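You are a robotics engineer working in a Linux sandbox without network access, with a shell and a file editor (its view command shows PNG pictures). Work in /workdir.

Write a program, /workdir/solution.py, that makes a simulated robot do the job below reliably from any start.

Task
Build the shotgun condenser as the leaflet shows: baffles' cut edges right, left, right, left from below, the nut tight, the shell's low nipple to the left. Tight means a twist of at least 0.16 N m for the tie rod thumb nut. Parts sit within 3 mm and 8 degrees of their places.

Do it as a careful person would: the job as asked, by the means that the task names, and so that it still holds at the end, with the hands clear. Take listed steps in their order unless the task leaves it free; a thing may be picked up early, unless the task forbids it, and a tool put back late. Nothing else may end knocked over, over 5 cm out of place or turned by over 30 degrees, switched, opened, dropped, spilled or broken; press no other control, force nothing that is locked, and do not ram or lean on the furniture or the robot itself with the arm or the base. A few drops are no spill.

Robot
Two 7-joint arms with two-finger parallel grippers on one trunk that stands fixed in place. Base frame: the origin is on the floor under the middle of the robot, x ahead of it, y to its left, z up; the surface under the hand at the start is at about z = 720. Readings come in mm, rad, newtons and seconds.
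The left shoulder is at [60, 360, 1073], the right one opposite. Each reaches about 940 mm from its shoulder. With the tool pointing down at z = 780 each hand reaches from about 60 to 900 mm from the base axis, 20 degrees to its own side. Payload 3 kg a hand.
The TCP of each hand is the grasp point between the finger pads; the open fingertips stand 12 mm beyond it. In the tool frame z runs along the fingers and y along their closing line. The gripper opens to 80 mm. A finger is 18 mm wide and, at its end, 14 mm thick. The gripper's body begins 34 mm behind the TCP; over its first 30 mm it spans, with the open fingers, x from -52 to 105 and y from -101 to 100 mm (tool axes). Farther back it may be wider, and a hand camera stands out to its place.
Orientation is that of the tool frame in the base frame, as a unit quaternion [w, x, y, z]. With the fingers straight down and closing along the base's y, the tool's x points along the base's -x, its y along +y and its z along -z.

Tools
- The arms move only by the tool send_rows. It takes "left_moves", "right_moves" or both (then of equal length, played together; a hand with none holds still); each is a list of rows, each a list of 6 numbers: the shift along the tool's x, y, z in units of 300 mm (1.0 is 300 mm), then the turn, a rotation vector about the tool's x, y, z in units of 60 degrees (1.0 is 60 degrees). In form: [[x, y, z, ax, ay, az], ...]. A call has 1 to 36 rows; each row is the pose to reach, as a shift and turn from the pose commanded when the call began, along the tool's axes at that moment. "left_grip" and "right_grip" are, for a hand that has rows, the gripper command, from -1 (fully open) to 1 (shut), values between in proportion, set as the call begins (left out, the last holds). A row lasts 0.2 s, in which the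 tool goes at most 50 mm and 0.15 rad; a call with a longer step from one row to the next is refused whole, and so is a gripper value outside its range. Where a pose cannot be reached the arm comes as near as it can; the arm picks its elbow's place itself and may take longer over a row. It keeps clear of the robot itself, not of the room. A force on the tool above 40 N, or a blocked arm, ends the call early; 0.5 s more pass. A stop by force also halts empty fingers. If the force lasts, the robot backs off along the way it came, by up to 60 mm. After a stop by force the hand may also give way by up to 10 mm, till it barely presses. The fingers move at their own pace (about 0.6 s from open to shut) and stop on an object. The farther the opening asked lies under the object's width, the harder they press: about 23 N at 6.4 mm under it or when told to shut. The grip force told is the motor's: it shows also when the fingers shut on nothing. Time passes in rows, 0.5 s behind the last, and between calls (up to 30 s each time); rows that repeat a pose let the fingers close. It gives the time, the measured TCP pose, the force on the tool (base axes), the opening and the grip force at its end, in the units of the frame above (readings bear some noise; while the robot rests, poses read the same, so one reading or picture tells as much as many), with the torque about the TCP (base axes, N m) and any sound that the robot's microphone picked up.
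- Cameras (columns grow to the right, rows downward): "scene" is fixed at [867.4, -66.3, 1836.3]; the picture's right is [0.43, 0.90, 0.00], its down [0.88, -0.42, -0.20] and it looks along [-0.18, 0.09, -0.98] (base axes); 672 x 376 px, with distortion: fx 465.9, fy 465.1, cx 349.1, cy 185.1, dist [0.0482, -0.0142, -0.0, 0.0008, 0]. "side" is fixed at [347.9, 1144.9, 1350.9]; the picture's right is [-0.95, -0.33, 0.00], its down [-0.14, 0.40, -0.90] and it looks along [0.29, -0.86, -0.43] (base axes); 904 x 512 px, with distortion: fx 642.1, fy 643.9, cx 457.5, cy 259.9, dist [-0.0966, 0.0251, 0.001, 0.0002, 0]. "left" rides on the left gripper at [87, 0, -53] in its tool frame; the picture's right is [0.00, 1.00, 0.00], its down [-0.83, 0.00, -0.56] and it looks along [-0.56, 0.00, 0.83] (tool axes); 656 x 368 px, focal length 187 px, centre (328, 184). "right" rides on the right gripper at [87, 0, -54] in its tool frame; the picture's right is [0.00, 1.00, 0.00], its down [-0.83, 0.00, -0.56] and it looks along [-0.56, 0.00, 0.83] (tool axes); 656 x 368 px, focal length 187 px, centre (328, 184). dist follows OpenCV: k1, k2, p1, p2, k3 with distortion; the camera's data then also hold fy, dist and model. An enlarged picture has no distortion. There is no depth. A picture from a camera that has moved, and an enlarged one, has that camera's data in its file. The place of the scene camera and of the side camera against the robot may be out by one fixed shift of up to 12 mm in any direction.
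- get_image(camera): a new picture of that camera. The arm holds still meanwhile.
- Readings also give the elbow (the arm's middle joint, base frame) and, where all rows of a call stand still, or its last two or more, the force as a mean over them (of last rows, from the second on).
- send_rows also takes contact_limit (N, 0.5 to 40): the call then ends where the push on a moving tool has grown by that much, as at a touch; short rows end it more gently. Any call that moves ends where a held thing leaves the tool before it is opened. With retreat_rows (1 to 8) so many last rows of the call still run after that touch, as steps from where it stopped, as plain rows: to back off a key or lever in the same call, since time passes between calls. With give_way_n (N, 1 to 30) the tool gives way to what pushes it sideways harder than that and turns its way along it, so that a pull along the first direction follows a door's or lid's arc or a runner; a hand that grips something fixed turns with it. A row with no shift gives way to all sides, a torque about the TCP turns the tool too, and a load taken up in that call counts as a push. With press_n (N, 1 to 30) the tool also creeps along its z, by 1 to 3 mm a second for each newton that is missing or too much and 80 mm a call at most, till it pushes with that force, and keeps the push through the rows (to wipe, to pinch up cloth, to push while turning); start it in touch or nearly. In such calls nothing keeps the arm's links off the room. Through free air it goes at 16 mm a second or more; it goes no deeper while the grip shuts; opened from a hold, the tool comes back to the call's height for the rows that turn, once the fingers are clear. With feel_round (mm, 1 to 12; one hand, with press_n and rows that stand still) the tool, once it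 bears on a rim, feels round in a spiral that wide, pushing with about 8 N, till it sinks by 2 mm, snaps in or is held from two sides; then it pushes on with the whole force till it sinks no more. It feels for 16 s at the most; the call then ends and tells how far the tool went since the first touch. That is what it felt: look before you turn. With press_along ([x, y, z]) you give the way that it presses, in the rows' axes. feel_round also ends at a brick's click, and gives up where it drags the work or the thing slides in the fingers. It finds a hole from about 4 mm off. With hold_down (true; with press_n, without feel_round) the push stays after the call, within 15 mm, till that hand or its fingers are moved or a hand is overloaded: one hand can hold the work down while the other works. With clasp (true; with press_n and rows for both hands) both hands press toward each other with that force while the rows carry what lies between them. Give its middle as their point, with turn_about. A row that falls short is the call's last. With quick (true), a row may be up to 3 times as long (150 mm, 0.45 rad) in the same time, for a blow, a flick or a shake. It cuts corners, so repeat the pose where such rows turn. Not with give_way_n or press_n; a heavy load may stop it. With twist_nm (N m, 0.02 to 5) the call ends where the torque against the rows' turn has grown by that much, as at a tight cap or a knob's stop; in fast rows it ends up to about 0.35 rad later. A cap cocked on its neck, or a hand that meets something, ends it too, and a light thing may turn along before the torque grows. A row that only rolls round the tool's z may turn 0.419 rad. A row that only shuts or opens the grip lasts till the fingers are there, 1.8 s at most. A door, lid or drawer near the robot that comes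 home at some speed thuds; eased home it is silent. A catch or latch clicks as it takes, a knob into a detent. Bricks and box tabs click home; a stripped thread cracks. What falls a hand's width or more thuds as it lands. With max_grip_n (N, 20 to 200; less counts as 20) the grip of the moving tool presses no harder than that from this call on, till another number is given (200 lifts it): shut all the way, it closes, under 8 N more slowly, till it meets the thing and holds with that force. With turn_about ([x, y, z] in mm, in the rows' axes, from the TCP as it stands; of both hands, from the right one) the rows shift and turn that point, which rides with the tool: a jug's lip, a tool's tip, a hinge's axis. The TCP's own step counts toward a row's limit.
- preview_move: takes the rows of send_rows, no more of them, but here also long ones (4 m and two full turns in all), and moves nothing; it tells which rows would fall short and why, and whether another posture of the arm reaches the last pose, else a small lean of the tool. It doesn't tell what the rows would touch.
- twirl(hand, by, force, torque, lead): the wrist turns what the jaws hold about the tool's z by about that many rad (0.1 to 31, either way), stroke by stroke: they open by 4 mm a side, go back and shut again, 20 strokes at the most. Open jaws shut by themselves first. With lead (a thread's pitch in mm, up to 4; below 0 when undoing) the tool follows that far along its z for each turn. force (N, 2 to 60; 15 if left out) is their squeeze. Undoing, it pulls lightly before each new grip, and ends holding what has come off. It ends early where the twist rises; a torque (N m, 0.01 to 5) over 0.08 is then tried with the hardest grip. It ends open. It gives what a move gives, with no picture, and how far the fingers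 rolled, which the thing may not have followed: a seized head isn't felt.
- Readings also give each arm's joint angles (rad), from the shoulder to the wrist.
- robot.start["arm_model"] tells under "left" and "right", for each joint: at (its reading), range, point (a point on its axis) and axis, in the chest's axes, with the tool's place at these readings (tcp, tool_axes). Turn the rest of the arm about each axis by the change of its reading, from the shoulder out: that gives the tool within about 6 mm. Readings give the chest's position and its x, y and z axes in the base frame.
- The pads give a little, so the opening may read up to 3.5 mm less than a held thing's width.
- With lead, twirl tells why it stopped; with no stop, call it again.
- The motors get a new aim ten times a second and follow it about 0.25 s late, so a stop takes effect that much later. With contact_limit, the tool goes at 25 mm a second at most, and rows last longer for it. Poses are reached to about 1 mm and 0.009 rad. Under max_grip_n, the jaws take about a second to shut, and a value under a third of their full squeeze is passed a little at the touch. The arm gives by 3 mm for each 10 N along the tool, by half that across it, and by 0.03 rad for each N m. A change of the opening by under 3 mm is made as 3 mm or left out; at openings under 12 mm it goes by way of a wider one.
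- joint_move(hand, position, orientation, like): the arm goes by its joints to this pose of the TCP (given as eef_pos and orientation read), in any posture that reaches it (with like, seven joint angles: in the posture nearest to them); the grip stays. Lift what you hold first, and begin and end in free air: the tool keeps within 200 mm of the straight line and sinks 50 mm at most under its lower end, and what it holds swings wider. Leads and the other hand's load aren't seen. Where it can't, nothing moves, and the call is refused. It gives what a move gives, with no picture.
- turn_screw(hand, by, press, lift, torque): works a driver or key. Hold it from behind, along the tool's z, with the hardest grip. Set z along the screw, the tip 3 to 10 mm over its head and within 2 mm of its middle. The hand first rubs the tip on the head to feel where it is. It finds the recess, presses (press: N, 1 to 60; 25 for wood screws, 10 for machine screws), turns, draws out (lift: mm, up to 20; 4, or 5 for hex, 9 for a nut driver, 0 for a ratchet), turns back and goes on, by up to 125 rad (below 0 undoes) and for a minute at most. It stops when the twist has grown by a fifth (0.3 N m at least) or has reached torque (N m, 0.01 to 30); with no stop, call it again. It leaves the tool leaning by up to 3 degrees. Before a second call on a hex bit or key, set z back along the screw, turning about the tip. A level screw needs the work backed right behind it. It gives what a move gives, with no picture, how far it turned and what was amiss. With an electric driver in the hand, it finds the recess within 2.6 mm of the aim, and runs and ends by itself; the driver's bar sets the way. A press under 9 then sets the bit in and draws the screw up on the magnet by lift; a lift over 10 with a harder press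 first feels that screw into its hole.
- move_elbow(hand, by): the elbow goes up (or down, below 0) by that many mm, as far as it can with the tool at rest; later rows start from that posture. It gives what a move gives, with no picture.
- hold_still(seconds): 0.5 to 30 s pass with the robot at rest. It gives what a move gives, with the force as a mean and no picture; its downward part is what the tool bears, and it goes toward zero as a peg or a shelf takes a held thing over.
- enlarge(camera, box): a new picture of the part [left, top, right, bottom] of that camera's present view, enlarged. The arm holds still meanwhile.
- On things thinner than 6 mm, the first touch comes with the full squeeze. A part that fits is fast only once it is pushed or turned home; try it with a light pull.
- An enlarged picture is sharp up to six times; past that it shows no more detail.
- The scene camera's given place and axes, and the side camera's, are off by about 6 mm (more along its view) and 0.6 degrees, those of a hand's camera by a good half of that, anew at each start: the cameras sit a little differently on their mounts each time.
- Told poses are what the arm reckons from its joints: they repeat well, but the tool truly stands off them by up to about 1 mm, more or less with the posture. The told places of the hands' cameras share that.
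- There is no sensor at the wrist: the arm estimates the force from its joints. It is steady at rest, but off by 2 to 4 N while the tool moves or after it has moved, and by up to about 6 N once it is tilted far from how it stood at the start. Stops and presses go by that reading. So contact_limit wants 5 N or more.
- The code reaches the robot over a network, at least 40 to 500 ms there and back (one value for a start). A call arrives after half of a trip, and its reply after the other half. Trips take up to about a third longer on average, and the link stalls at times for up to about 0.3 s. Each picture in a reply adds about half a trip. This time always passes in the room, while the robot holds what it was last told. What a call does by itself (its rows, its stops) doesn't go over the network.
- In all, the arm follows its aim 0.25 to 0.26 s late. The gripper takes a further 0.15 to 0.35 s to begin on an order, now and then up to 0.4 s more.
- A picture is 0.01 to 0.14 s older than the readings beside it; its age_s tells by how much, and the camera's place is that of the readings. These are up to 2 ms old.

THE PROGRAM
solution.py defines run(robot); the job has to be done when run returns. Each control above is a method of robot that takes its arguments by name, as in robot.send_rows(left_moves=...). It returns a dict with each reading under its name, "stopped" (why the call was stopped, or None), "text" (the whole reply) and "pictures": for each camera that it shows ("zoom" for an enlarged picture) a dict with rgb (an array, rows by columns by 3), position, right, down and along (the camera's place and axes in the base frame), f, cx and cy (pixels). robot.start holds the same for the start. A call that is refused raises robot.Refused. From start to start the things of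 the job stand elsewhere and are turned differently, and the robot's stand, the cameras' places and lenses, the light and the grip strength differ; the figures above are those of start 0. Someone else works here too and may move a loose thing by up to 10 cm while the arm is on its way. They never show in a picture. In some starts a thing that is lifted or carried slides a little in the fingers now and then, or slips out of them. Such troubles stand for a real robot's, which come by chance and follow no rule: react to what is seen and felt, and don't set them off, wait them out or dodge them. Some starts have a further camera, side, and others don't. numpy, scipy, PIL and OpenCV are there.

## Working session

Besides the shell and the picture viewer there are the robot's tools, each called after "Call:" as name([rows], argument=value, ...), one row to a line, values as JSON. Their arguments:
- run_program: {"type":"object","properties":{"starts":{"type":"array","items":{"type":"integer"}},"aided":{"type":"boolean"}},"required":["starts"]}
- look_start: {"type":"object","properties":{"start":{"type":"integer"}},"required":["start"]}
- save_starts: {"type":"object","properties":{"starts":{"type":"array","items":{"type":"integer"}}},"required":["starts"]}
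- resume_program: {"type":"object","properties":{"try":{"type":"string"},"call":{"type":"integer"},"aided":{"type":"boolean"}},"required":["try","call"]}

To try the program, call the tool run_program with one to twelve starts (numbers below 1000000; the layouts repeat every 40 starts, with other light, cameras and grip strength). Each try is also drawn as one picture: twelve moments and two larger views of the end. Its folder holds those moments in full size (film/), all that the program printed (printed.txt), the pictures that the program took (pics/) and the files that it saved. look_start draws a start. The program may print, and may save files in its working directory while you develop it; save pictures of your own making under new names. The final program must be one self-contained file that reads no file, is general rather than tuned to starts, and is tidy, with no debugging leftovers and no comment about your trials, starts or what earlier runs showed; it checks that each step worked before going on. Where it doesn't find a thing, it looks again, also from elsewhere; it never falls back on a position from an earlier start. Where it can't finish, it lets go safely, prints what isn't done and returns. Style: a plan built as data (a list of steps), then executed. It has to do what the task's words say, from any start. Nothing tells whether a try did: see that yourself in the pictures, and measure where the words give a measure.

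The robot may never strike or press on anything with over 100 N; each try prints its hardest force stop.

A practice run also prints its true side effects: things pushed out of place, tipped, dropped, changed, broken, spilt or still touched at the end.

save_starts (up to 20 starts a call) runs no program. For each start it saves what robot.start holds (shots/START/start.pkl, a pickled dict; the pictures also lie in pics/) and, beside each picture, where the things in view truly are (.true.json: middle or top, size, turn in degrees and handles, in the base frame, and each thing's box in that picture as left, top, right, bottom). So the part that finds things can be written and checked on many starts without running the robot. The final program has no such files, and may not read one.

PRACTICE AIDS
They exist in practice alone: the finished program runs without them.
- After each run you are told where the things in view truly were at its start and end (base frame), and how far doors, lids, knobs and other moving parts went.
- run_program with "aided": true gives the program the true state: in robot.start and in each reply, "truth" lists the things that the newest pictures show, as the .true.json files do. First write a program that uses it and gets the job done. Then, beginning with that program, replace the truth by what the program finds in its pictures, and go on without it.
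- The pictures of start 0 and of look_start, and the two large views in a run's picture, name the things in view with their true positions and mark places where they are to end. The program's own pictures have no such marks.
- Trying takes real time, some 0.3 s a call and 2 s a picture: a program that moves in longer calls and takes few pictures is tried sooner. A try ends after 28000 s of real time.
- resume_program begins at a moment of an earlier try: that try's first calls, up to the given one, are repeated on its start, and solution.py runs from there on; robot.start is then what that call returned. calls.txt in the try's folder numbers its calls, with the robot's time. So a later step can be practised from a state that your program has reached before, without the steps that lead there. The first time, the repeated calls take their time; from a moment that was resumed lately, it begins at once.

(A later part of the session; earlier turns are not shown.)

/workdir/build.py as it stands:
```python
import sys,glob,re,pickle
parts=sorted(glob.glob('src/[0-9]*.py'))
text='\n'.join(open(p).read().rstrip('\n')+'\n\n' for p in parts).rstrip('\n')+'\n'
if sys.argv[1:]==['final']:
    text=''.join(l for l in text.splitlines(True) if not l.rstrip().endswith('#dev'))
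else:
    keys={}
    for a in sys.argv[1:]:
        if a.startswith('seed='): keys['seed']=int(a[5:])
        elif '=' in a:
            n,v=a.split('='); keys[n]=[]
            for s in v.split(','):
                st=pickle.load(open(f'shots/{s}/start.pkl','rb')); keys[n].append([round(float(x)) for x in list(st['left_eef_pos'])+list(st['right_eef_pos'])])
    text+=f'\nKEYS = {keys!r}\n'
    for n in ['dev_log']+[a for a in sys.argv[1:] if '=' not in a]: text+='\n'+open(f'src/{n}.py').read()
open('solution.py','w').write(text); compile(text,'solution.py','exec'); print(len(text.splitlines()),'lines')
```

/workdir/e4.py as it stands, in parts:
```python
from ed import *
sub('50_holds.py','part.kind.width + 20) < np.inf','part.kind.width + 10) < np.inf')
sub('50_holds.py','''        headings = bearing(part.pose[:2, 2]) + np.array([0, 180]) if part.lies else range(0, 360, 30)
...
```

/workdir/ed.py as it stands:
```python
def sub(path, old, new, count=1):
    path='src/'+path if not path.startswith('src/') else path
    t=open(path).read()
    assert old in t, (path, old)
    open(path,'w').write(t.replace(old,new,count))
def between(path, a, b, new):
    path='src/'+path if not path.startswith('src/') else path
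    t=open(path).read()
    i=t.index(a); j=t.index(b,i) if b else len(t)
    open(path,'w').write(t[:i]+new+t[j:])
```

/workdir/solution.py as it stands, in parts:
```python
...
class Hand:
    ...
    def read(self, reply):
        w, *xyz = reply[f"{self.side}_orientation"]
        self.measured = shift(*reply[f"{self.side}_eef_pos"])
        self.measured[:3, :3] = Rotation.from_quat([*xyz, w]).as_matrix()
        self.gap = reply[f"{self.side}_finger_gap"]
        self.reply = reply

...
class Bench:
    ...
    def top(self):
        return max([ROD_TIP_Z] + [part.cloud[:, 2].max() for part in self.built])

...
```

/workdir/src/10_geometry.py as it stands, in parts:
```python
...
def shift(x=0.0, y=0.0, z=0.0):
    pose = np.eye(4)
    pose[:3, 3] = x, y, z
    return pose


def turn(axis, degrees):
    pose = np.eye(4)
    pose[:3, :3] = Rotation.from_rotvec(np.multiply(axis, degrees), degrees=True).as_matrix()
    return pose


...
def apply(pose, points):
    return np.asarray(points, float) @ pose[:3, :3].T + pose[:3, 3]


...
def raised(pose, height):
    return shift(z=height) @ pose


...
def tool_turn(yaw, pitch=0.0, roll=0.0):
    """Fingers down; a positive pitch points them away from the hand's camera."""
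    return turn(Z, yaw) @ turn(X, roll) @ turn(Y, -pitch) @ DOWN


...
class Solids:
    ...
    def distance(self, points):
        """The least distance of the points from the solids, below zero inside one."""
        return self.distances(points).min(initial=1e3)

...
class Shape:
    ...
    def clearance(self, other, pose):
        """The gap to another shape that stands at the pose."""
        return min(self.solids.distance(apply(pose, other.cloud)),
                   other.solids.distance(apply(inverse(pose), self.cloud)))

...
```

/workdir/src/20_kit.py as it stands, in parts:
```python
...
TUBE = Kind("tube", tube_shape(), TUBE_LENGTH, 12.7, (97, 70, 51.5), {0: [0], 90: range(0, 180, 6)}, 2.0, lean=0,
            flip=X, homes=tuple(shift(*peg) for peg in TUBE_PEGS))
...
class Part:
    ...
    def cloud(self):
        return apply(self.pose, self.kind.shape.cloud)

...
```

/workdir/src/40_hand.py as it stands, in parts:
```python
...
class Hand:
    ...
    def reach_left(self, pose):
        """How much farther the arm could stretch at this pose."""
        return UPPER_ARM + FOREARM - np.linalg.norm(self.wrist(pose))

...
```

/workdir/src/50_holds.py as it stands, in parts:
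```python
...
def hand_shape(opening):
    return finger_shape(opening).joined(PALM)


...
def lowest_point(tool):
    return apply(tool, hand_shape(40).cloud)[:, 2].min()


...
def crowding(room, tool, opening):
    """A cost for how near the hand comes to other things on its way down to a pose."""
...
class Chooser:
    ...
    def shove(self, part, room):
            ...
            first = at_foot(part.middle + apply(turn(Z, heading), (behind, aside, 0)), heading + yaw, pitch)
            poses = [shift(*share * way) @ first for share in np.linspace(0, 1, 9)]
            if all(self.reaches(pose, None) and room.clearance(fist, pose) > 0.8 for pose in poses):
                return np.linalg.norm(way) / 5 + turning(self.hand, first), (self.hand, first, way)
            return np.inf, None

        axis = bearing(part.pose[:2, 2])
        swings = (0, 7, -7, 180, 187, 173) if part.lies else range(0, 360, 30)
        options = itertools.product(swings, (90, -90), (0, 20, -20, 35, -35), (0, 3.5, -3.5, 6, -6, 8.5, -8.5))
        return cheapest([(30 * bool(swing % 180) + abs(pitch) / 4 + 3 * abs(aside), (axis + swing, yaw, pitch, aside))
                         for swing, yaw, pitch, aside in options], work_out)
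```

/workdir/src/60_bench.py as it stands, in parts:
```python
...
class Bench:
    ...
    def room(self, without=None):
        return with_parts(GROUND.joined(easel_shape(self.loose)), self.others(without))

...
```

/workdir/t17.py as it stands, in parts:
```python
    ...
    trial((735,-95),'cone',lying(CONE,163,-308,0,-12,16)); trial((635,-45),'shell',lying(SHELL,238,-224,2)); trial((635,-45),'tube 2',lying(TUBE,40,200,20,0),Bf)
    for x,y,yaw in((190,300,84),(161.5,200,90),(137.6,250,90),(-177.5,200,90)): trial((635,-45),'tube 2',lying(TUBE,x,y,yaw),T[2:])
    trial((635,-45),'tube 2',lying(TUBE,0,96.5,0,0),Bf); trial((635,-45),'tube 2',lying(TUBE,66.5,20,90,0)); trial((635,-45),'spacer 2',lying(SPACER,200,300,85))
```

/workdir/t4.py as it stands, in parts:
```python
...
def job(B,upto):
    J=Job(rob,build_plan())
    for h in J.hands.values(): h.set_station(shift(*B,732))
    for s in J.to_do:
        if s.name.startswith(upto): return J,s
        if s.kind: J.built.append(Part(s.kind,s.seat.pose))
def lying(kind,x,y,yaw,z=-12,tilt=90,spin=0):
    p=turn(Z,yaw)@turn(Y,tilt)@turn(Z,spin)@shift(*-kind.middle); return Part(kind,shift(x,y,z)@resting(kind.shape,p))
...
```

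```bash
cd /workdir && cat > t18.py <<'EOF'
from t4 import *
J,s=job((635,-45),'tube 2'); T=[Part(TUBE,h) for h in TUBE.homes]
for x,y,yaw in((190,300,84),(161.5,200,90),(137.6,250,90)):
    part=lying(TUBE,x,y,yaw); J.loose=[part]+T[2:]; room=J.room(part); h=J.hands['left']; cloud=part.cloud
    def at_foot(place,yaw,pitch=0):
        tool = shift(*place) @ tool_turn(yaw, pitch); return raised(tool, cloud[:, 2].min() + 2 - lowest_point(tool))
    for hd in (yaw+180,yaw+187):
      print(x,y,hd,[(L,round(room.solids.distance(cloud+apply(turn(Z,hd),L*X)+2*Z),1),crowding(room,at_foot(part.middle+apply(turn(Z,hd),L*X),hd),22.7)) for L in range(20,500,60)])
    for pitch in (0,20,35):
      for aside in (0,-3.5,-6,-8.5):
        first=at_foot(part.middle+apply(turn(Z,yaw+180),(-73.5,aside,0)),yaw-90,pitch)
        print('   ',pitch,aside,[(round(room.clearance(hand_shape(0),shift(*apply(turn(Z,yaw+180),L*X))@first),1),int(h.reach_left(shift(*apply(turn(Z,yaw+180),L*X))@first))) for L in (0,100,200,300)])
EOF
python3 t18.py | sed 's/np.float64//g' | cut -c1-220
```

```text
190 300 264 [(20, (2.0), inf), (80, (2.0), inf), (140, (2.0), inf), (200, (2.0), inf), (260, (2.0), (10.0)), (320, (2.0), inf), (380, (2.0), inf), (440, (1.4), inf)]
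190 300 271 [(20, (0.7), inf), (80, (-0.2), inf), (140, (-1.1), inf), (200, (-2.0), inf), (260, (-2.9), (10.0)), (320, (2.0), (10.0)), (380, (2.0), (10.0)), (440, (2.0), (10.0))]
    0 0 [((-13.8), 21), ((-12.0), 20), ((-3.0), 8), ((2.0), -16)]
    0 -3.5 [((-14.8), 24), ((-13.7), 24), ((0.0), 11), ((2.0), -13)]
    0 -6 [((-14.3), 26), ((-13.7), 26), ((2.0), 14), ((2.0), -10)]
    0 -8.5 [((-13.8), 29), ((-14.3), 29), ((2.0), 16), ((2.0), -8)]
    20 0 [((-6.8), 75), ((-14.3), 75), ((-2.3), 62), ((-2.8), 36)]
    20 -3.5 [((-3.9), 78), ((-14.3), 78), ((-1.1), 65), ((-2.8), 39)]
    20 -6 [((-4.0), 81), ((-14.3), 81), ((-0.2), 67), ((-2.8), 41)]
    20 -8.5 [((-3.9), 83), ((-14.3), 83), ((0.6), 70), ((-2.8), 43)]
    35 0 [((-26.2), 100), ((-28.5), 100), ((-15.1), 87), ((-16.0), 61)]
    35 -3.5 [((-28.4), 103), ((-28.3), 103), ((-13.1), 90), ((-18.6), 64)]
    35 -6 [((-28.3), 106), ((-28.5), 106), ((-11.6), 92), ((-17.1), 67)]
    35 -8.5 [((-28.0), 108), ((-28.4), 108), ((-10.2), 95), ((-15.7), 69)]
161.5 200 270 [(20, (1.0), inf), (80, (1.0), inf), (140, (1.0), inf), (200, (2.0), (10.0)), (260, (2.0), (10.0)), (320, (2.0), (10.0)), (380, (2.0), (10.0)), (440, (2.0), (10.0))]
161.5 200 277 [(20, (-1.1), inf), (80, (-7.4), inf), (140, (-13.8), inf), (200, (2.0), inf), (260, (2.0), (10.0)), (320, (2.0), (10.0)), (380, (2.0), (10.0)), (440, (2.0), (10.0))]
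    0 0 [((-13.1), 45), ((-13.1), 22), ((-13.1), -12), ((2.0), -57)]
    0 -3.5 [((-13.9), 49), ((-13.9), 25), ((-13.9), -9), ((2.0), -54)]
    0 -6 [((-11.7), 51), ((-11.7), 27), ((-11.7), -7), ((2.0), -52)]
    0 -8.5 [((-9.5), 53), ((-9.5), 30), ((-9.5), -5), ((2.0), -50)]
    20 0 [((-16.9), 99), ((-3.6), 74), ((-3.6), 37), ((-6.5), -9)]
    20 -3.5 [((-16.5), 102), ((-0.6), 77), ((-2.8), 40), ((-6.8), -6)]
    20 -6 [((-15.7), 104), ((1.6), 80), ((-2.8), 43), ((-7.1), -4)]
    20 -8.5 [((-14.8), 107), ((2.0), 82), ((-2.8), 45), ((-7.4), -2)]
    35 0 [((-17.9), 123), ((-10.0), 99), ((-10.0), 63), ((-18.2), 15)]
    35 -3.5 [((-15.9), 126), ((-10.0), 102), ((-10.0), 66), ((-21.0), 18)]
    35 -6 [((-14.4), 129), ((-10.0), 104), ((-10.0), 68), ((-23.1), 20)]
    35 -8.5 [((-13.0), 131), ((-10.0), 107), ((-10.0), 70), ((-25.1), 22)]
137.6 250 270 [(20, (0.3), inf), (80, (0.3), inf), (140, (0.3), inf), (200, (0.3), inf), (260, (0.3), inf), (320, (0.3), inf), (380, (0.3), inf), (440, (0.3), inf)]
137.6 250 277 [(20, (2.0), inf), (80, (2.0), inf), (140, (2.0), inf), (200, (0.4), inf), (260, (2.0), (10.0)), (320, (2.0), (10.0)), (380, (2.0), (10.0)), (440, (2.0), (10.0))]
    0 0 [((-5.8), 76), ((-2.4), 58), ((-2.4), 28), ((-2.4), -13)]
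    0 -3.5 [((-5.9), 79), ((-5.9), 61), ((-5.9), 31), ((-5.9), -10)]
    0 -6 [((-8.4), 81), ((-8.4), 64), ((-8.4), 33), ((-8.4), -8)]
    0 -8.5 [((-10.0), 84), ((-10.0), 66), ((-10.0), 35), ((-10.0), -5)]
    20 0 [((-9.6), 129), ((-5.5), 110), ((-1.0), 78), ((-17.4), 35)]
    20 -3.5 [((-9.4), 132), ((-6.7), 113), ((-2.9), 82), ((-19.4), 38)]
    20 -6 [((-9.8), 134), ((-8.2), 116), ((-5.4), 84), ((-20.0), 40)]
    20 -8.5 [((-10.6), 137), ((-10.6), 118), ((-6.3), 86), ((-20.5), 42)]
    35 0 [((-20.5), 152), ((-20.5), 134), ((-10.1), 103), ((-37.7), 60)]
    35 -3.5 [((-23.4), 156), ((-23.4), 137), ((-12.9), 106), ((-40.6), 63)]
    35 -6 [((-24.6), 158), ((-24.6), 140), ((-13.9), 108), ((-42.7), 65)]
    35 -8.5 [((-24.2), 160), ((-24.2), 142), ((-15.7), 110), ((-44.7), 67)]
```

```bash
cd /workdir && python3 - <<'EOF'
from ed import *
sub('50_holds.py','(0, 20, -20, 35, -35), (0, 3.5','(0, 12, -12, 16, 24, -24, 35), (0, 3.5')
EOF
sed -i "s/lying(TUBE,x,y,yaw),T\[2:\])/lying(TUBE,x,y,yaw))/; s/for x,y,yaw in((190,300,84),/for x,y,yaw in((190,300,84),(215,300,80),(190,200,88),/" t17.py && python3 t17.py | grep -v -e convey -e '^      ' | tail -9; python3 -m pyflakes src/*.py 2>/dev/null | grep -v undefined | head; python3 build.py inject=2,3,6,7 high=8 unwind=8 && (python3 -m pyflakes solution.py 2>&1 | head)
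```

```text
tube 2 [190. 300.  -6.] no hold; shove None 0.3s
tube 2 [215. 300.  -6.] no hold; shove (array([-3., 12.,  0.]), array([210., 374.,   4.]), array([ -14., -260.,    0.])) 0.6s
tube 2 [190. 200.  -6.] no hold; shove (array([-2., 12.,  0.]), array([184., 274.,   4.]), array([  -6., -160.,    0.])) 0.6s
tube 2 [162. 200.  -6.] no hold; shove (array([-0., 12.,  0.]), array([156., 273.,   4.]), array([  -0., -160.,    0.])) 0.5s
tube 2 [138. 250.  -6.] no hold; shove None 0.4s
tube 2 [-178.  200.   -6.] no hold; shove (array([-0., -0.,  0.]), array([-181.,  127.,    2.]), array([  0., 240.,   0.])) 2.0s
tube 2 [ 0. 96.  6.] no hold; shove (array([-90.,  -0.,   0.]), array([-73., 100.,  14.]), array([80.,  0.,  0.])) 0.7s
tube 2 [66. 20.  6.] no hold; shove None 1.4s
spacer 2 [200. 300.  -5.] GRAB [-0. 16. -0.] [200. 300.  12.]
2017 lines
python3.13: No module named pyflakes
```

```bash
cd /workdir && cat > lint.py <<'EOF'
import symtable,builtins,sys,re
src=open('solution.py').read(); top=symtable.symtable(src,'solution.py','exec')
defined={s.get_name() for s in top.get_symbols() if s.is_assigned() or s.is_imported() or s.is_namespace()}|set(dir(builtins))
def walk(t):
    for s in t.get_symbols():
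        if s.is_global() and s.is_referenced() and s.get_name() not in defined: print('undefined',t.get_name(),s.get_name())
    for c in t.get_children(): walk(c)
walk(top)
for n in sorted(defined-set(dir(builtins)))+re.findall(r'    def (\w+)',src):
    if len(re.findall(r'\b'+n+r'\b',src))<2 and not n.startswith('_'): print('unused',n)
for k,l in enumerate(src.splitlines(),1):
    if len(l)>120 and '#dev' not in l and 'KEYS' not in src[:src.index(l)]: print('long',k,len(l))
EOF
python3 lint.py; cp -r src bak/src_014
```

```text
undefined top self
undefined top part
long 1538 122
long 1633 122
long 1708 121
long 1939 250
```

Call:
run_program(starts=[9,11,12,13,14,56,57,2,3,6,7,8])

```text
start 9: the program ran to its end; ended at 851 s after 393 calls; force stops 0; side effects: none; picture: runs/014_start9/film.png
truly, at the start (base frame, mm): vapour tube middle [665.0, 365.0, 783.0], turned -90.0 degrees; vapour tube middle [665.0, 305.0, 783.0], turned -90.0 degrees; vapour tube middle [665.0, 245.0, 783.0], turned -90.0 degrees; vapour tube middle [665.0, 185.0, 783.0], turned -90.0 degrees; brass spacer middle [534.0, 447.0, 727.0], turned 34.0 degrees; cut baffle middle [585.0, 386.0, 745.0], turned -90.0 degrees; brass spacer middle [614.0, 339.0, 739.0], turned 32.0 degrees; cut baffle middle [585.0, 294.0, 745.0], turned 90.0 degrees; brass spacer middle [446.0, 392.0, 739.0], turned -93.0 degrees; cut baffle middle [585.0, 226.0, 745.0], turned -90.0 degrees; brass spacer middle [529.0, 213.0, 739.0], turned -56.0 degrees; cut baffle middle [585.0, 134.0, 745.0], turned 90.0 degrees; brass spacer middle [526.0, 131.0, 739.0], turned 0.0 degrees; brass tube sheet middle [525.0, -185.0, 747.0], turned -90.0 degrees; condenser shell middle [709.0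, -245.0, 784.0], turned 107.0 degrees; inlet cone middle [593.0, -365.0, 766.0], turned -170.0 degrees
truly, at the end (base frame, mm): vapour tube middle [596.0, 16.0, 820.0], turned 150.0 degrees; vapour tube middle [574.0, 16.0, 820.0], turned -136.0 degrees; vapour tube middle [574.0, -6.0, 820.0], turned -45.0 degrees; vapour tube middle [596.0, -6.0, 820.0], turned -135.0 degrees; brass spacer middle [585.0, 5.0, 857.0], turned -45.0 degrees; cut baffle middle [585.0, 10.0, 796.0], turned -91.0 degrees; brass spacer middle [585.0, 5.0, 805.0], turned 23.0 degrees; cut baffle middle [585.0, -1.0, 848.0], turned 88.0 degrees; brass spacer middle [585.0, 5.0, 840.0], turned -96.0 degrees; cut baffle middle [585.0, 11.0, 831.0], turned -91.0 degrees; brass spacer middle [585.0, 5.0, 787.0], turned -43.0 degrees; cut baffle middle [585.0, -1.0, 814.0], turned 90.0 degrees; brass spacer middle [585.0, 5.0, 822.0], turned 22.0 degrees; brass tube sheet middle [585.0, 5.0, 868.0], turned -93.0 degrees; condenser shell middle [585.0, 5.0, 820.0], turned -91.0 degrees; inlet cone middle [585.0, 5.0, 889.0], turned -140.0 degrees
Done.

start 11: the program ran to its end; ended at 926 s after 403 calls; force stops 0; side effects: none; picture: runs/014_start11/film.png
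truly, at the start (base frame, mm): vapour tube middle [715.0, 365.0, 783.0], turned -90.0 degrees; vapour tube middle [715.0, 305.0, 783.0], turned -90.0 degrees; vapour tube middle [715.0, 245.0, 783.0], turned -90.0 degrees; vapour tube middle [715.0, 185.0, 783.0], turned -90.0 degrees; brass spacer middle [745.0, 350.0, 739.0], turned -53.0 degrees; cut baffle middle [635.0, 386.0, 745.0], turned -90.0 degrees; brass spacer middle [707.0, 443.0, 727.0], turned 76.0 degrees; cut baffle middle [635.0, 295.0, 745.0], turned 90.0 degrees; brass spacer middle [509.0, 263.0, 739.0], turned -15.0 degrees; cut baffle middle [635.0, 226.0, 745.0], turned -90.0 degrees; brass spacer middle [553.0, 183.0, 739.0], turned -170.0 degrees; cut baffle middle [635.0, 135.0, 745.0], turned 90.0 degrees; brass spacer middle [567.0, 122.0, 739.0], turned 168.0 degrees; brass tube sheet middle [575.0, -185.0, 747.0], turned -90.0 degrees; condenser shell middle [741.0, -266.0, 784.0], turned -117.0 degrees; inlet cone middle [511.0, -302.0, 766.0], turned 0.0 degrees
truly, at the end (base frame, mm): vapour tube middle [646.0, 16.0, 819.0], turned 151.0 degrees; vapour tube middle [624.0, -6.0, 819.0], turned -59.0 degrees; vapour tube middle [624.0, 16.0, 819.0], turned -120.0 degrees; vapour tube middle [646.0, -6.0, 819.0], turned -135.0 degrees; brass spacer middle [636.0, 5.0, 787.0], turned -49.0 degrees; cut baffle middle [635.0, 11.0, 831.0], turned -91.0 degrees; brass spacer middle [635.0, 5.0, 857.0], turned -21.0 degrees; cut baffle middle [635.0, 0.0, 848.0], turned 88.0 degrees; brass spacer middle [635.0, 5.0, 805.0], turned -8.0 degrees; cut baffle middle [635.0, 11.0, 796.0], turned -91.0 degrees; brass spacer middle [635.0, 5.0, 840.0], turned -125.0 degrees; cut baffle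 middle [635.0, 0.0, 814.0], turned 89.0 degrees; brass spacer middle [635.0, 5.0, 822.0], turned -152.0 degrees; brass tube sheet middle [635.0, 5.0, 868.0], turned -92.0 degrees; condenser shell middle [635.0, 5.0, 820.0], turned -89.0 degrees; inlet cone middle [636.0, 5.0, 889.0], turned 30.0 degrees
shell, low nipple left: the pictures of the shell do not agree
Done.

start 12: the program ran to its end; ended at 931 s after 388 calls; force stops 0; side effects: none; picture: runs/014_start12/film.png
truly, at the start (base frame, mm): vapour tube middle [765.0, 365.0, 783.0], turned -90.0 degrees; vapour tube middle [765.0, 305.0, 783.0], turned -90.0 degrees; vapour tube middle [765.0, 245.0, 783.0], turned -90.0 degrees; vapour tube middle [765.0, 185.0, 783.0], turned -90.0 degrees; brass spacer middle [561.0, 288.0, 739.0], turned -30.0 degrees; cut baffle middle [685.0, 386.0, 745.0], turned -90.0 degrees; brass spacer middle [587.0, 456.0, 727.0], turned -92.0 degrees; cut baffle middle [685.0, 295.0, 745.0], turned 90.0 degrees; brass spacer middle [730.0, 391.0, 739.0], turned 176.0 degrees; cut baffle middle [685.0, 226.0, 745.0], turned -90.0 degrees; brass spacer middle [586.0, 86.0, 739.0], turned 131.0 degrees; cut baffle middle [685.0, 135.0, 745.0], turned 90.0 degrees; brass spacer middle [614.0, 134.0, 739.0], turned 8.0 degrees; brass tube sheet middle [625.0, -185.0, 747.0], turned -90.0 degrees; condenser shell middle [719.0, -256.0, 784.0], turned -95.0 degrees; inlet cone middle [633.0, -353.0, 766.0], turned 145.0 degrees
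truly, at the end (base frame, mm): vapour tube middle [696.0, 16.0, 819.0], turned 148.0 degrees; vapour tube middle [674.0, -6.0, 820.0], turned -62.0 degrees; vapour tube middle [674.0, 16.0, 819.0], turned -121.0 degrees; vapour tube middle [696.0, -6.0, 820.0], turned -135.0 degrees; brass spacer middle [685.0, 5.0, 822.0], turned -24.0 degrees; cut baffle middle [685.0, 11.0, 831.0], turned -92.0 degrees; brass spacer middle [685.0, 6.0, 857.0], turned -158.0 degrees; cut baffle middle [685.0, -1.0, 814.0], turned 88.0 degrees; brass spacer middle [685.0, 5.0, 787.0], turned 180.0 degrees; cut baffle middle [685.0, 11.0, 796.0], turned -91.0 degrees; brass spacer middle [685.0, 5.0, 805.0], turned 158.0 degrees; cut baffle middle [685.0, 0.0, 848.0], turned 88.0 degrees; brass spacer middle [685.0, 5.0, 840.0], turned 21.0 degrees; brass tube sheet middle [685.0, 5.0, 868.0], turned -93.0 degrees; condenser shell middle [685.0, 5.0, 820.0], turned -90.0 degrees; inlet cone middle [685.0, 5.0, 889.0], turned 174.0 degrees
Done.

start 13: the program ran to its end; ended at 902 s after 402 calls; force stops 0; side effects: none; picture: runs/014_start13/film.png
truly, at the start (base frame, mm): vapour tube middle [765.0, 365.0, 783.0], turned -90.0 degrees; vapour tube middle [765.0, 305.0, 783.0], turned -90.0 degrees; vapour tube middle [765.0, 245.0, 783.0], turned -90.0 degrees; vapour tube middle [765.0, 185.0, 783.0], turned -90.0 degrees; brass spacer middle [559.0, 323.0, 739.0], turned 161.0 degrees; cut baffle middle [685.0, 386.0, 745.0], turned -90.0 degrees; brass spacer middle [787.0, 409.0, 739.0], turned 87.0 degrees; cut baffle middle [685.0, 294.0, 745.0], turned 90.0 degrees; brass spacer middle [597.0, 294.0, 739.0], turned 83.0 degrees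; cut baffle middle [685.0, 226.0, 745.0], turned -90.0 degrees; brass spacer middle [613.0, 182.0, 739.0], turned 176.0 degrees; cut baffle middle [685.0, 134.0, 745.0], turned 90.0 degrees; brass spacer middle [585.0, 89.0, 739.0], turned -1.0 degrees; brass tube sheet middle [625.0, -185.0, 747.0], turned -90.0 degrees; condenser shell middle [750.0, -215.0, 784.0], turned -90.0 degrees; inlet cone middle [799.0, -417.0, 762.0], turned -19.0 degrees
truly, at the end (base frame, mm): vapour tube middle [696.0, 16.0, 819.0], turned 150.0 degrees; vapour tube middle [674.0, -6.0, 820.0], turned -60.0 degrees; vapour tube middle [674.0, 16.0, 820.0], turned -120.0 degrees; vapour tube middle [696.0, -6.0, 820.0], turned -135.0 degrees; brass spacer middle [685.0, 5.0, 822.0], turned 157.0 degrees; cut baffle middle [685.0, 11.0, 831.0], turned -91.0 degrees; brass spacer middle [685.0, 5.0, 805.0], turned 85.0 degrees; cut baffle middle [685.0, -1.0, 814.0], turned 89.0 degrees; brass spacer middle [685.0, 5.0, 857.0], turned 141.0 degrees; cut baffle middle [685.0, 11.0, 796.0], turned -91.0 degrees; brass spacer middle [685.0, 5.0, 840.0], turned 142.0 degrees; cut baffle middle [685.0, -1.0, 848.0], turned 88.0 degrees; brass spacer middle [685.0, 5.0, 787.0], turned 25.0 degrees; brass tube sheet middle [685.0, 5.0, 868.0], turned -92.0 degrees; condenser shell middle [685.0, 5.0, 820.0], turned -89.0 degrees; inlet cone middle [685.0, 5.0, 889.0], turned 68.0 degrees
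Done.

start 14: the program ran to its end; ended at 697 s after 362 calls; force stops 0; side effects: none; picture: runs/014_start14/film.png
truly, at the start (base frame, mm): vapour tube middle [815.0, 415.0, 783.0], turned -90.0 degrees; vapour tube middle [815.0, 355.0, 783.0], turned -90.0 degrees; vapour tube middle [815.0, 295.0, 783.0], turned -90.0 degrees; vapour tube middle [815.0, 235.0, 783.0], turned -90.0 degrees; brass spacer middle [759.0, 491.0, 727.0], turned -15.0 degrees; cut baffle middle [735.0, 436.0, 745.0], turned -90.0 degrees; brass spacer middle [595.0, 382.0, 739.0], turned -57.0 degrees; cut baffle middle [735.0, 344.0, 745.0], turned 90.0 degrees; brass spacer middle [844.0, 489.0, 727.0], turned -97.0 degrees; cut baffle middle [735.0, 276.0, 745.0], turned -90.0 degrees; brass spacer middle [661.0, 236.0, 739.0], turned 171.0 degrees; cut baffle middle [735.0, 184.0, 745.0], turned 90.0 degrees; brass spacer middle [651.0, 125.0, 739.0], turned -16.0 degrees; brass tube sheet middle [675.0, -135.0, 747.0], turned -90.0 degrees; condenser shell middle [764.0, -202.0, 784.0], turned -115.0 degrees; inlet cone middle [674.0, -332.0, 766.0], turned -149.0 degrees
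truly, at the end (base frame, mm): vapour tube middle [746.0, 44.0, 819.0], turned -150.0 degrees; vapour tube middle [746.0, 66.0, 819.0], turned 150.0 degrees; vapour tube middle [724.0, 44.0, 819.0], turned -60.0 degrees; vapour tube middle [724.0, 66.0, 819.0], turned -119.0 degrees; brass spacer middle [735.0, 55.0, 840.0], turned -113.0 degrees; cut baffle middle [735.0, 49.0, 813.0], turned 90.0 degrees; brass spacer middle [735.0, 55.0, 787.0], turned -52.0 degrees; cut baffle middle [735.0, 49.0, 848.0], turned 89.0 degrees; brass spacer middle [844.0, 489.0, 727.0], turned -97.0 degrees; cut baffle middle [735.0, 61.0, 796.0], turned -91.0 degrees; brass spacer middle [735.0, 55.0, 822.0], turned 141.0 degrees; cut baffle middle [735.0, 61.0, 831.0], turned -91.0 degrees; brass spacer middle [735.0, 55.0, 805.0], turned -1.0 degrees; brass tube sheet middle [675.0, -135.0, 747.0], turned -90.0 degrees; condenser shell middle [764.0, -202.0, 784.0], turned -115.0 degrees; inlet cone middle [674.0, -332.0, 766.0], turned -149.0 degrees
baffle 2, cut edge left: stopped in row 8 (left hand): the held thing left the tool; the commanded pose is now the measured one
baffle 4, cut edge left: the baffle is no longer where it was
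spacer 5: no hold on the spacer is to be had
spacer 5: no hold on the spacer is to be had
spacer 5: no hold on the spacer is to be had
spacer 5: no hold on the spacer is to be had
spacer 5: no hold on the spacer is to be had
spacer 5: no hold on the spacer is to be had
spacer 5: no hold on the spacer is to be had
spacer 5: no hold on the spacer is to be had
spacer 5: no hold on the spacer is to be had
spacer 5: no hold on the spacer is to be had
spacer 5: no hold on the spacer is to be had
spacer 5: no hold on the spacer is to be had
Not done: spacer 5, tube sheet, thumb nut on the rod, thumb nut tight, shell, low nipple left, cone

start 56: the program ran to its end; ended at 1000 s after 433 calls; force stops 0; side effects: none; picture: runs/014_start56/film.png
truly, at the start (base frame, mm): vapour tube middle [815.0, 265.0, 783.0], turned -90.0 degrees; vapour tube middle [815.0, 205.0, 783.0], turned -90.0 degrees; vapour tube middle [815.0, 145.0, 783.0], turned -90.0 degrees; vapour tube middle [815.0, 85.0, 783.0], turned -90.0 degrees; brass spacer middle [617.0, 299.0, 739.0], turned -90.0 degrees; cut baffle middle [735.0, 286.0, 745.0], turned -90.0 degrees; brass spacer middle [628.0, 166.0, 739.0], turned -113.0 degrees; cut baffle middle [735.0, 195.0, 745.0], turned 90.0 degrees; brass spacer middle [657.0, 336.0, 727.0], turned 38.0 degrees; cut baffle middle [735.0, 126.0, 745.0], turned -90.0 degrees; brass spacer middle [651.0, -29.0, 739.0], turned -88.0 degrees; cut baffle middle [735.0, 35.0, 745.0], turned 90.0 degrees; brass spacer middle [631.0, 44.0, 739.0], turned -109.0 degrees; brass tube sheet middle [675.0, -285.0, 747.0], turned -90.0 degrees; condenser shell middle [800.0, -315.0, 784.0], turned -90.0 degrees; inlet cone middle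 [888.0, -403.0, 761.0], turned -93.0 degrees
truly, at the end (base frame, mm): vapour tube middle [746.0, -84.0, 819.0], turned 70.0 degrees; vapour tube middle [724.0, -106.0, 820.0], turned -61.0 degrees; vapour tube middle [746.0, -106.0, 820.0], turned -119.0 degrees; vapour tube middle [724.0, -84.0, 820.0], turned -122.0 degrees; brass spacer middle [735.0, -95.0, 822.0], turned -91.0 degrees; cut baffle middle [735.0, -89.0, 796.0], turned -90.0 degrees; brass spacer middle [735.0, -94.0, 805.0], turned -102.0 degrees; cut baffle middle [735.0, -89.0, 831.0], turned -88.0 degrees; brass spacer middle [735.0, -95.0, 857.0], turned 116.0 degrees; cut baffle middle [735.0, -100.0, 814.0], turned 92.0 degrees; brass spacer middle [735.0, -94.0, 840.0], turned -69.0 degrees; cut baffle middle [736.0, -100.0, 848.0], turned 93.0 degrees; brass spacer middle [735.0, -94.0, 787.0], turned -81.0 degrees; brass tube sheet middle [735.0, -94.0, 868.0], turned -91.0 degrees; condenser shell middle [735.0, -95.0, 820.0], turned -90.0 degrees; inlet cone middle [735.0, -95.0, 889.0], turned -79.0 degrees
baffle 1, cut edge right: stopped in row 11 (left hand): the held thing left the tool; the commanded pose is now the measured one
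Done.

start 57: the program ran to its end; ended at 1423 s after 512 calls; force stops 0; side effects: none; picture: runs/014_start57/film.png
truly, at the start (base frame, mm): vapour tube middle [815.0, 415.0, 783.0], turned -90.0 degrees; vapour tube middle [815.0, 355.0, 783.0], turned -90.0 degrees; vapour tube middle [815.0, 295.0, 783.0], turned -90.0 degrees; vapour tube middle [815.0, 235.0, 783.0], turned -90.0 degrees; brass spacer middle [805.0, 516.0, 727.0], turned 78.0 degrees; cut baffle middle [735.0, 436.0, 745.0], turned -90.0 degrees; brass spacer middle [680.0, 495.0, 727.0], turned 78.0 degrees; cut baffle middle [735.0, 344.0, 745.0], turned 90.0 degrees; brass spacer middle [810.0, 484.0, 727.0], turned 0.0 degrees; cut baffle middle [735.0, 276.0, 745.0], turned -90.0 degrees; brass spacer middle [633.0, 269.0, 739.0], turned -114.0 degrees; cut baffle middle [735.0, 184.0, 745.0], turned 90.0 degrees; brass spacer middle [687.0, 206.0, 739.0], turned 20.0 degrees; brass tube sheet middle [675.0, -135.0, 747.0], turned -90.0 degrees; condenser shell middle [800.0, -165.0, 784.0], turned -90.0 degrees; inlet cone middle [728.0, -305.0, 766.0], turned 104.0 degrees
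truly, at the end (base frame, mm): vapour tube middle [746.0, 44.0, 820.0], turned -150.0 degrees; vapour tube middle [747.0, 66.0, 820.0], turned 150.0 degrees; vapour tube middle [724.0, 44.0, 820.0], turned -60.0 degrees; vapour tube middle [724.0, 66.0, 820.0], turned -120.0 degrees; brass spacer middle [735.0, 55.0, 840.0], turned 153.0 degrees; cut baffle middle [735.0, 61.0, 831.0], turned -93.0 degrees; brass spacer middle [735.0, 55.0, 822.0], turned -26.0 degrees; cut baffle middle [735.0, 50.0, 814.0], turned 89.0 degrees; brass spacer middle [735.0, 55.0, 857.0], turned 50.0 degrees; cut baffle middle [735.0, 61.0, 796.0], turned -91.0 degrees; brass spacer middle [735.0, 55.0, 805.0], turned -110.0 degrees; cut baffle middle [735.0, 49.0, 848.0], turned 86.0 degrees; brass spacer middle [735.0, 55.0, 787.0], turned 33.0 degrees; brass tube sheet middle [735.0, 55.0, 868.0], turned -95.0 degrees; condenser shell middle [735.0, 55.0, 820.0], turned -90.0 degrees; inlet cone middle [735.0, 55.0, 889.0], turned 137.0 degrees
spacer 2: the fingers met something on their way down
spacer 3: the fingers met something on their way down
spacer 4: the fingers met something on their way down
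thumb nut tight: the nut is not tight on the tube sheet
Done.

start 2: the program ran to its end; ended at 4609 s after 1771 calls; force stops 0; side effects: none; picture: runs/014_start2/film.png
truly, at the start (base frame, mm): vapour tube middle [665.0, 365.0, 783.0], turned -90.0 degrees; vapour tube middle [665.0, 305.0, 783.0], turned -90.0 degrees; vapour tube middle [665.0, 245.0, 783.0], turned -90.0 degrees; vapour tube middle [665.0, 185.0, 783.0], turned -90.0 degrees; brass spacer middle [481.0, 256.0, 739.0], turned 110.0 degrees; cut baffle middle [585.0, 386.0, 745.0], turned -90.0 degrees; brass spacer middle [683.0, 416.0, 739.0], turned -68.0 degrees; cut baffle middle [585.0, 294.0, 745.0], turned 90.0 degrees; brass spacer middle [472.0, 414.0, 739.0], turned -94.0 degrees; cut baffle middle [585.0, 226.0, 745.0], turned -90.0 degrees; brass spacer middle [494.0, 202.0, 739.0], turned 171.0 degrees; cut baffle middle [585.0, 134.0, 745.0], turned 90.0 degrees; brass spacer middle [575.0, 182.0, 739.0], turned -128.0 degrees; brass tube sheet middle [525.0, -185.0, 747.0], turned -90.0 degrees; condenser shell middle [650.0, -215.0, 784.0], turned -90.0 degrees; inlet cone middle [455.0, -264.0, 766.0], turned -40.0 degrees
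truly, at the end (base frame, mm): vapour tube middle [608.0, 278.0, 741.0], turned 126.0 degrees; vapour tube middle [596.0, -6.0, 819.0], turned -168.0 degrees; vapour tube middle [596.0, 16.0, 819.0], turned 165.0 degrees; vapour tube middle [574.0, -6.0, 819.0], turned -42.0 degrees; brass spacer middle [481.0, 256.0, 739.0], turned 110.0 degrees; cut baffle middle [585.0, 386.0, 745.0], turned -90.0 degrees; brass spacer middle [683.0, 416.0, 739.0], turned -68.0 degrees; cut baffle middle [597.0, 275.0, 748.0], turned -18.0 degrees; brass spacer middle [472.0, 414.0, 739.0], turned -94.0 degrees; cut baffle middle [571.0, 239.0, 739.0], turned -85.0 degrees; brass spacer middle [494.0, 202.0, 739.0], turned 171.0 degrees; cut baffle middle [574.0, 118.0, 740.0], turned 71.0 degrees; brass spacer middle [575.0, 182.0, 739.0], turned -128.0 degrees; brass tube sheet middle [525.0, -185.0, 747.0], turned -90.0 degrees; condenser shell middle [650.0, -215.0, 784.0], turned -90.0 degrees; inlet cone middle [455.0, -264.0, 766.0], turned -40.0 degrees
tube 1: injected drop
tube 2: injected drop
tube 3: injected drop
tube 4: injected drop
tube 4: the tube is no longer where it was
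tube 4: the tube is no longer where it was
tube 4: no tube is to be seen
tube 4: no tube is to be seen
tube 4: no tube is to be seen
tube 4: no tube is to be seen
tube 4: no tube is to be seen
tube 4: no tube is to be seen
tube 4: the tube is no longer where it was
tube 4: the tube is no longer where it was
tube 4: the arm fell short
Not done: tube 4, spacer 1, baffle 1, cut edge right, spacer 2, baffle 2, cut edge left, spacer 3, baffle 3, cut edge right, spacer 4, baffle 4, cut edge left, spacer 5, tube sheet, thumb nut on the rod, thumb nut tight, shell, low nipple left, cone

start 3: the program ran to its end; ended at 3398 s after 1339 calls; force stops 0; side effects: none; picture: runs/014_start3/film.png
truly, at the start (base frame, mm): vapour tube middle [715.0, 265.0, 783.0], turned -90.0 degrees; vapour tube middle [715.0, 205.0, 783.0], turned -90.0 degrees; vapour tube middle [715.0, 145.0, 783.0], turned -90.0 degrees; vapour tube middle [715.0, 85.0, 783.0], turned -90.0 degrees; brass spacer middle [493.0, 120.0, 739.0], turned 149.0 degrees; cut baffle middle [635.0, 286.0, 745.0], turned -90.0 degrees; brass spacer middle [493.0, 304.0, 739.0], turned 154.0 degrees; cut baffle middle [635.0, 194.0, 745.0], turned 90.0 degrees; brass spacer middle [511.0, 160.0, 739.0], turned 29.0 degrees; cut baffle middle [635.0, 126.0, 745.0], turned -90.0 degrees; brass spacer middle [537.0, 13.0, 739.0], turned 29.0 degrees; cut baffle middle [635.0, 34.0, 745.0], turned 90.0 degrees; brass spacer middle [555.0, 67.0, 739.0], turned -90.0 degrees; brass tube sheet middle [575.0, -285.0, 747.0], turned -90.0 degrees; condenser shell middle [700.0, -315.0, 784.0], turned -90.0 degrees; inlet cone middle [794.0, -431.0, 754.0], turned -171.0 degrees
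truly, at the end (base frame, mm): vapour tube middle [646.0, -106.0, 819.0], turned -120.0 degrees; vapour tube middle [646.0, -84.0, 819.0], turned 164.0 degrees; vapour tube middle [642.0, 175.0, 738.0], turned -87.0 degrees; vapour tube middle [483.0, -60.0, 738.0], turned 120.0 degrees; brass spacer middle [493.0, 120.0, 739.0], turned 149.0 degrees; cut baffle middle [635.0, 286.0, 745.0], turned -90.0 degrees; brass spacer middle [493.0, 304.0, 739.0], turned 154.0 degrees; cut baffle middle [635.0, 195.0, 745.0], turned 90.0 degrees; brass spacer middle [511.0, 160.0, 739.0], turned 29.0 degrees; cut baffle middle [634.0, 161.0, 741.0], turned 83.0 degrees; brass spacer middle [537.0, 13.0, 739.0], turned 29.0 degrees; cut baffle middle [635.0, 34.0, 745.0], turned 90.0 degrees; brass spacer middle [555.0, 67.0, 739.0], turned -90.0 degrees; brass tube sheet middle [575.0, -285.0, 747.0], turned -90.0 degrees; condenser shell middle [700.0, -315.0, 784.0], turned -90.0 degrees; inlet cone middle [794.0, -431.0, 754.0], turned -171.0 degrees
tube 2: injected drop
tube 3: injected drop
tube 3: the tube is not on its seat
tube 3: the tube is no longer where it was
tube 3: no tube is to be seen
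tube 3: the tube is no longer where it was
tube 3: the tube is no longer where it was
tube 3: no tube is to be seen
tube 3: the tube is no longer where it was
tube 3: the tube is no longer where it was
tube 3: no tube is to be seen
tube 3: the tube is no longer where it was
tube 3: no tube is to be seen
Not done: tube 3, tube 4, spacer 1, baffle 1, cut edge right, spacer 2, baffle 2, cut edge left, spacer 3, baffle 3, cut edge right, spacer 4, baffle 4, cut edge left, spacer 5, tube sheet, thumb nut on the rod, thumb nut tight, shell, low nipple left, cone

start 6: the program ran to its end; ended at 3323 s after 1486 calls; force stops 0; side effects: none; picture: runs/014_start6/film.png
truly, at the start (base frame, mm): vapour tube middle [715.0, 365.0, 783.0], turned -90.0 degrees; vapour tube middle [715.0, 305.0, 783.0], turned -90.0 degrees; vapour tube middle [715.0, 245.0, 783.0], turned -90.0 degrees; vapour tube middle [715.0, 185.0, 783.0], turned -90.0 degrees; brass spacer middle [526.0, 395.0, 739.0], turned -109.0 degrees; cut baffle middle [635.0, 386.0, 745.0], turned -90.0 degrees; brass spacer middle [498.0, 285.0, 739.0], turned -164.0 degrees; cut baffle middle [635.0, 295.0, 745.0], turned 90.0 degrees; brass spacer middle [680.0, 449.0, 727.0], turned -89.0 degrees; cut baffle middle [635.0, 226.0, 745.0], turned -90.0 degrees; brass spacer middle [546.0, 130.0, 739.0], turned -71.0 degrees; cut baffle middle [635.0, 135.0, 745.0], turned 90.0 degrees; brass spacer middle [543.0, 49.0, 739.0], turned 113.0 degrees; brass tube sheet middle [575.0, -185.0, 747.0], turned -90.0 degrees; condenser shell middle [700.0, -215.0, 784.0], turned -90.0 degrees; inlet cone middle [788.0, -223.0, 761.0], turned -75.0 degrees
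truly, at the end (base frame, mm): vapour tube middle [624.0, -6.0, 819.0], turned -135.0 degrees; vapour tube middle [624.0, 16.0, 819.0], turned -145.0 degrees; vapour tube middle [646.0, -6.0, 819.0], turned -135.0 degrees; vapour tube middle [646.0, 16.0, 819.0], turned 166.0 degrees; brass spacer middle [635.0, 6.0, 805.0], turned -108.0 degrees; cut baffle middle [635.0, 11.0, 796.0], turned -90.0 degrees; brass spacer middle [635.0, 6.0, 839.0], turned -157.0 degrees; cut baffle middle [635.0, 11.0, 831.0], turned -90.0 degrees; brass spacer middle [635.0, 5.0, 857.0], turned -161.0 degrees; cut baffle middle [635.0, -1.0, 848.0], turned 90.0 degrees; brass spacer middle [635.0, 5.0, 822.0], turned -1.0 degrees; cut baffle middle [635.0, 0.0, 813.0], turned 91.0 degrees; brass spacer middle [635.0, 5.0, 787.0], turned 143.0 degrees; brass tube sheet middle [623.0, -53.0, 754.0], turned -90.0 degrees; condenser shell middle [700.0, -215.0, 784.0], turned -90.0 degrees; inlet cone middle [788.0, -223.0, 761.0], turned -75.0 degrees
tube 1: injected drop
tube 2: injected drop
tube 3: injected drop
baffle 1, cut edge right: the baffle is no longer where it was
baffle 1, cut edge right: the baffle is no longer where it was
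spacer 4: injected drop
baffle 4, cut edge left: no baffle is to be seen
tube sheet: injected drop
tube sheet: the tube sheet is not on its seat
tube sheet: no tube sheet is to be seen
tube sheet: no tube sheet is to be seen
tube sheet: no tube sheet is to be seen
tube sheet: no tube sheet is to be seen
tube sheet: no tube sheet is to be seen
tube sheet: no tube sheet is to be seen
tube sheet: no tube sheet is to be seen
tube sheet: no tube sheet is to be seen
tube sheet: no tube sheet is to be seen
tube sheet: no tube sheet is to be seen
Not done: tube sheet, thumb nut on the rod, thumb nut tight, shell, low nipple left, cone

start 7: the program ran to its end; ended at 3222 s after 1405 calls; force stops 0; side effects: none; picture: runs/014_start7/film.png
truly, at the start (base frame, mm): vapour tube middle [715.0, 215.0, 783.0], turned -90.0 degrees; vapour tube middle [715.0, 155.0, 783.0], turned -90.0 degrees; vapour tube middle [715.0, 95.0, 783.0], turned -90.0 degrees; vapour tube middle [715.0, 35.0, 783.0], turned -90.0 degrees; brass spacer middle [570.0, 262.0, 739.0], turned 69.0 degrees; cut baffle middle [635.0, 236.0, 745.0], turned -90.0 degrees; brass spacer middle [698.0, 274.0, 739.0], turned -158.0 degrees; cut baffle middle [635.0, 145.0, 745.0], turned 90.0 degrees; brass spacer middle [545.0, 295.0, 727.0], turned -37.0 degrees; cut baffle middle [635.0, 76.0, 745.0], turned -90.0 degrees; brass spacer middle [555.0, 69.0, 739.0], turned -90.0 degrees; cut baffle middle [635.0, -15.0, 745.0], turned 90.0 degrees; brass spacer middle [560.0, 31.0, 739.0], turned 39.0 degrees; brass tube sheet middle [575.0, -335.0, 747.0], turned -90.0 degrees; condenser shell middle [809.0, -454.0, 772.0], turned -165.0 degrees; inlet cone middle [788.0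, -546.0, 760.0], turned -82.0 degrees
truly, at the end (base frame, mm): vapour tube middle [624.0, -134.0, 819.0], turned 91.0 degrees; vapour tube middle [624.0, -156.0, 819.0], turned -120.0 degrees; vapour tube middle [646.0, -155.0, 819.0], turned -135.0 degrees; vapour tube middle [646.0, -134.0, 820.0], turned 180.0 degrees; brass spacer middle [635.0, -144.0, 805.0], turned 78.0 degrees; cut baffle middle [635.0, -139.0, 831.0], turned -89.0 degrees; brass spacer middle [635.0, -144.0, 822.0], turned -149.0 degrees; cut baffle middle [635.0, -139.0, 796.0], turned -89.0 degrees; brass spacer middle [636.0, -145.0, 857.0], turned 54.0 degrees; cut baffle middle [635.0, -150.0, 813.0], turned 91.0 degrees; brass spacer middle [635.0, -145.0, 787.0], turned -80.0 degrees; cut baffle middle [635.0, -150.0, 848.0], turned 90.0 degrees; brass spacer middle [636.0, -145.0, 839.0], turned 129.0 degrees; brass tube sheet middle [622.0, -203.0, 754.0], turned -90.0 degrees; condenser shell middle [809.0, -454.0, 772.0], turned -165.0 degrees; inlet cone middle [788.0, -546.0, 760.0], turned -82.0 degrees
tube 1: injected drop
tube 2: injected drop
tube 3: injected drop
spacer 1: injected drop
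baffle 1, cut edge right: the baffle is no longer where it was
baffle 1, cut edge right: injected drop
spacer 2: injected drop
baffle 2, cut edge left: the baffle is no longer where it was
baffle 4, cut edge left: the pictures of the baffle do not agree
baffle 4, cut edge left: the fingers closed on nothing
baffle 4, cut edge left: the pictures of the baffle do not agree
tube sheet: injected drop
tube sheet: the tube sheet is not on its seat
tube sheet: the arm fell short
tube sheet: no tube sheet is to be seen
tube sheet: no tube sheet is to be seen
tube sheet: no tube sheet is to be seen
tube sheet: no tube sheet is to be seen
tube sheet: no tube sheet is to be seen
tube sheet: no tube sheet is to be seen
tube sheet: no tube sheet is to be seen
tube sheet: no tube sheet is to be seen
tube sheet: no tube sheet is to be seen
Not done: tube sheet, thumb nut on the rod, thumb nut tight, shell, low nipple left, cone

start 8: the program ran to its end; ended at 1204 s after 445 calls; force stops 0; side effects: none; picture: runs/014_start8/film.png
truly, at the start (base frame, mm): vapour tube middle [765.0, 315.0, 783.0], turned -90.0 degrees; vapour tube middle [765.0, 255.0, 783.0], turned -90.0 degrees; vapour tube middle [765.0, 195.0, 783.0], turned -90.0 degrees; vapour tube middle [765.0, 135.0, 783.0], turned -90.0 degrees; brass spacer middle [572.0, 271.0, 739.0], turned -104.0 degrees; cut baffle middle [685.0, 336.0, 745.0], turned -90.0 degrees; brass spacer middle [666.0, 413.0, 727.0], turned -23.0 degrees; cut baffle middle [685.0, 245.0, 745.0], turned 90.0 degrees; brass spacer middle [769.0, 369.0, 739.0], turned -168.0 degrees; cut baffle middle [685.0, 176.0, 745.0], turned -90.0 degrees; brass spacer middle [590.0, 114.0, 739.0], turned -69.0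 degrees; cut baffle middle [685.0, 85.0, 745.0], turned 90.0 degrees; brass spacer middle [617.0, 72.0, 739.0], turned -170.0 degrees; brass tube sheet middle [625.0, -235.0, 747.0], turned -90.0 degrees; condenser shell middle [750.0, -265.0, 784.0], turned -90.0 degrees; inlet cone middle [837.0, -316.0, 761.0], turned -173.0 degrees
truly, at the end (base frame, mm): vapour tube middle [674.0, -56.0, 819.0], turned -60.0 degrees; vapour tube middle [674.0, -34.0, 819.0], turned -120.0 degrees; vapour tube middle [696.0, -34.0, 819.0], turned 165.0 degrees; vapour tube middle [696.0, -56.0, 820.0], turned -134.0 degrees; brass spacer middle [685.0, -44.0, 822.0], turned -87.0 degrees; cut baffle middle [685.0, -39.0, 831.0], turned -90.0 degrees; brass spacer middle [685.0, -44.0, 805.0], turned -23.0 degrees; cut baffle middle [685.0, -51.0, 848.0], turned 89.0 degrees; brass spacer middle [685.0, -45.0, 857.0], turned -137.0 degrees; cut baffle middle [685.0, -39.0, 796.0], turned -90.0 degrees; brass spacer middle [685.0, -44.0, 840.0], turned -68.0 degrees; cut baffle middle [685.0, -50.0, 814.0], turned 90.0 degrees; brass spacer middle [685.0, -44.0, 787.0], turned -137.0 degrees; brass tube sheet middle [685.0, -45.0, 868.0], turned -91.0 degrees; condenser shell middle [685.0, -45.0, 820.0], turned -89.0 degrees; inlet cone middle [685.0, -45.0, 889.0], turned -142.0 degrees
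tube 1: injected drop
spacer 1: injected drop
baffle 4, cut edge left: injected drop
Done.
```

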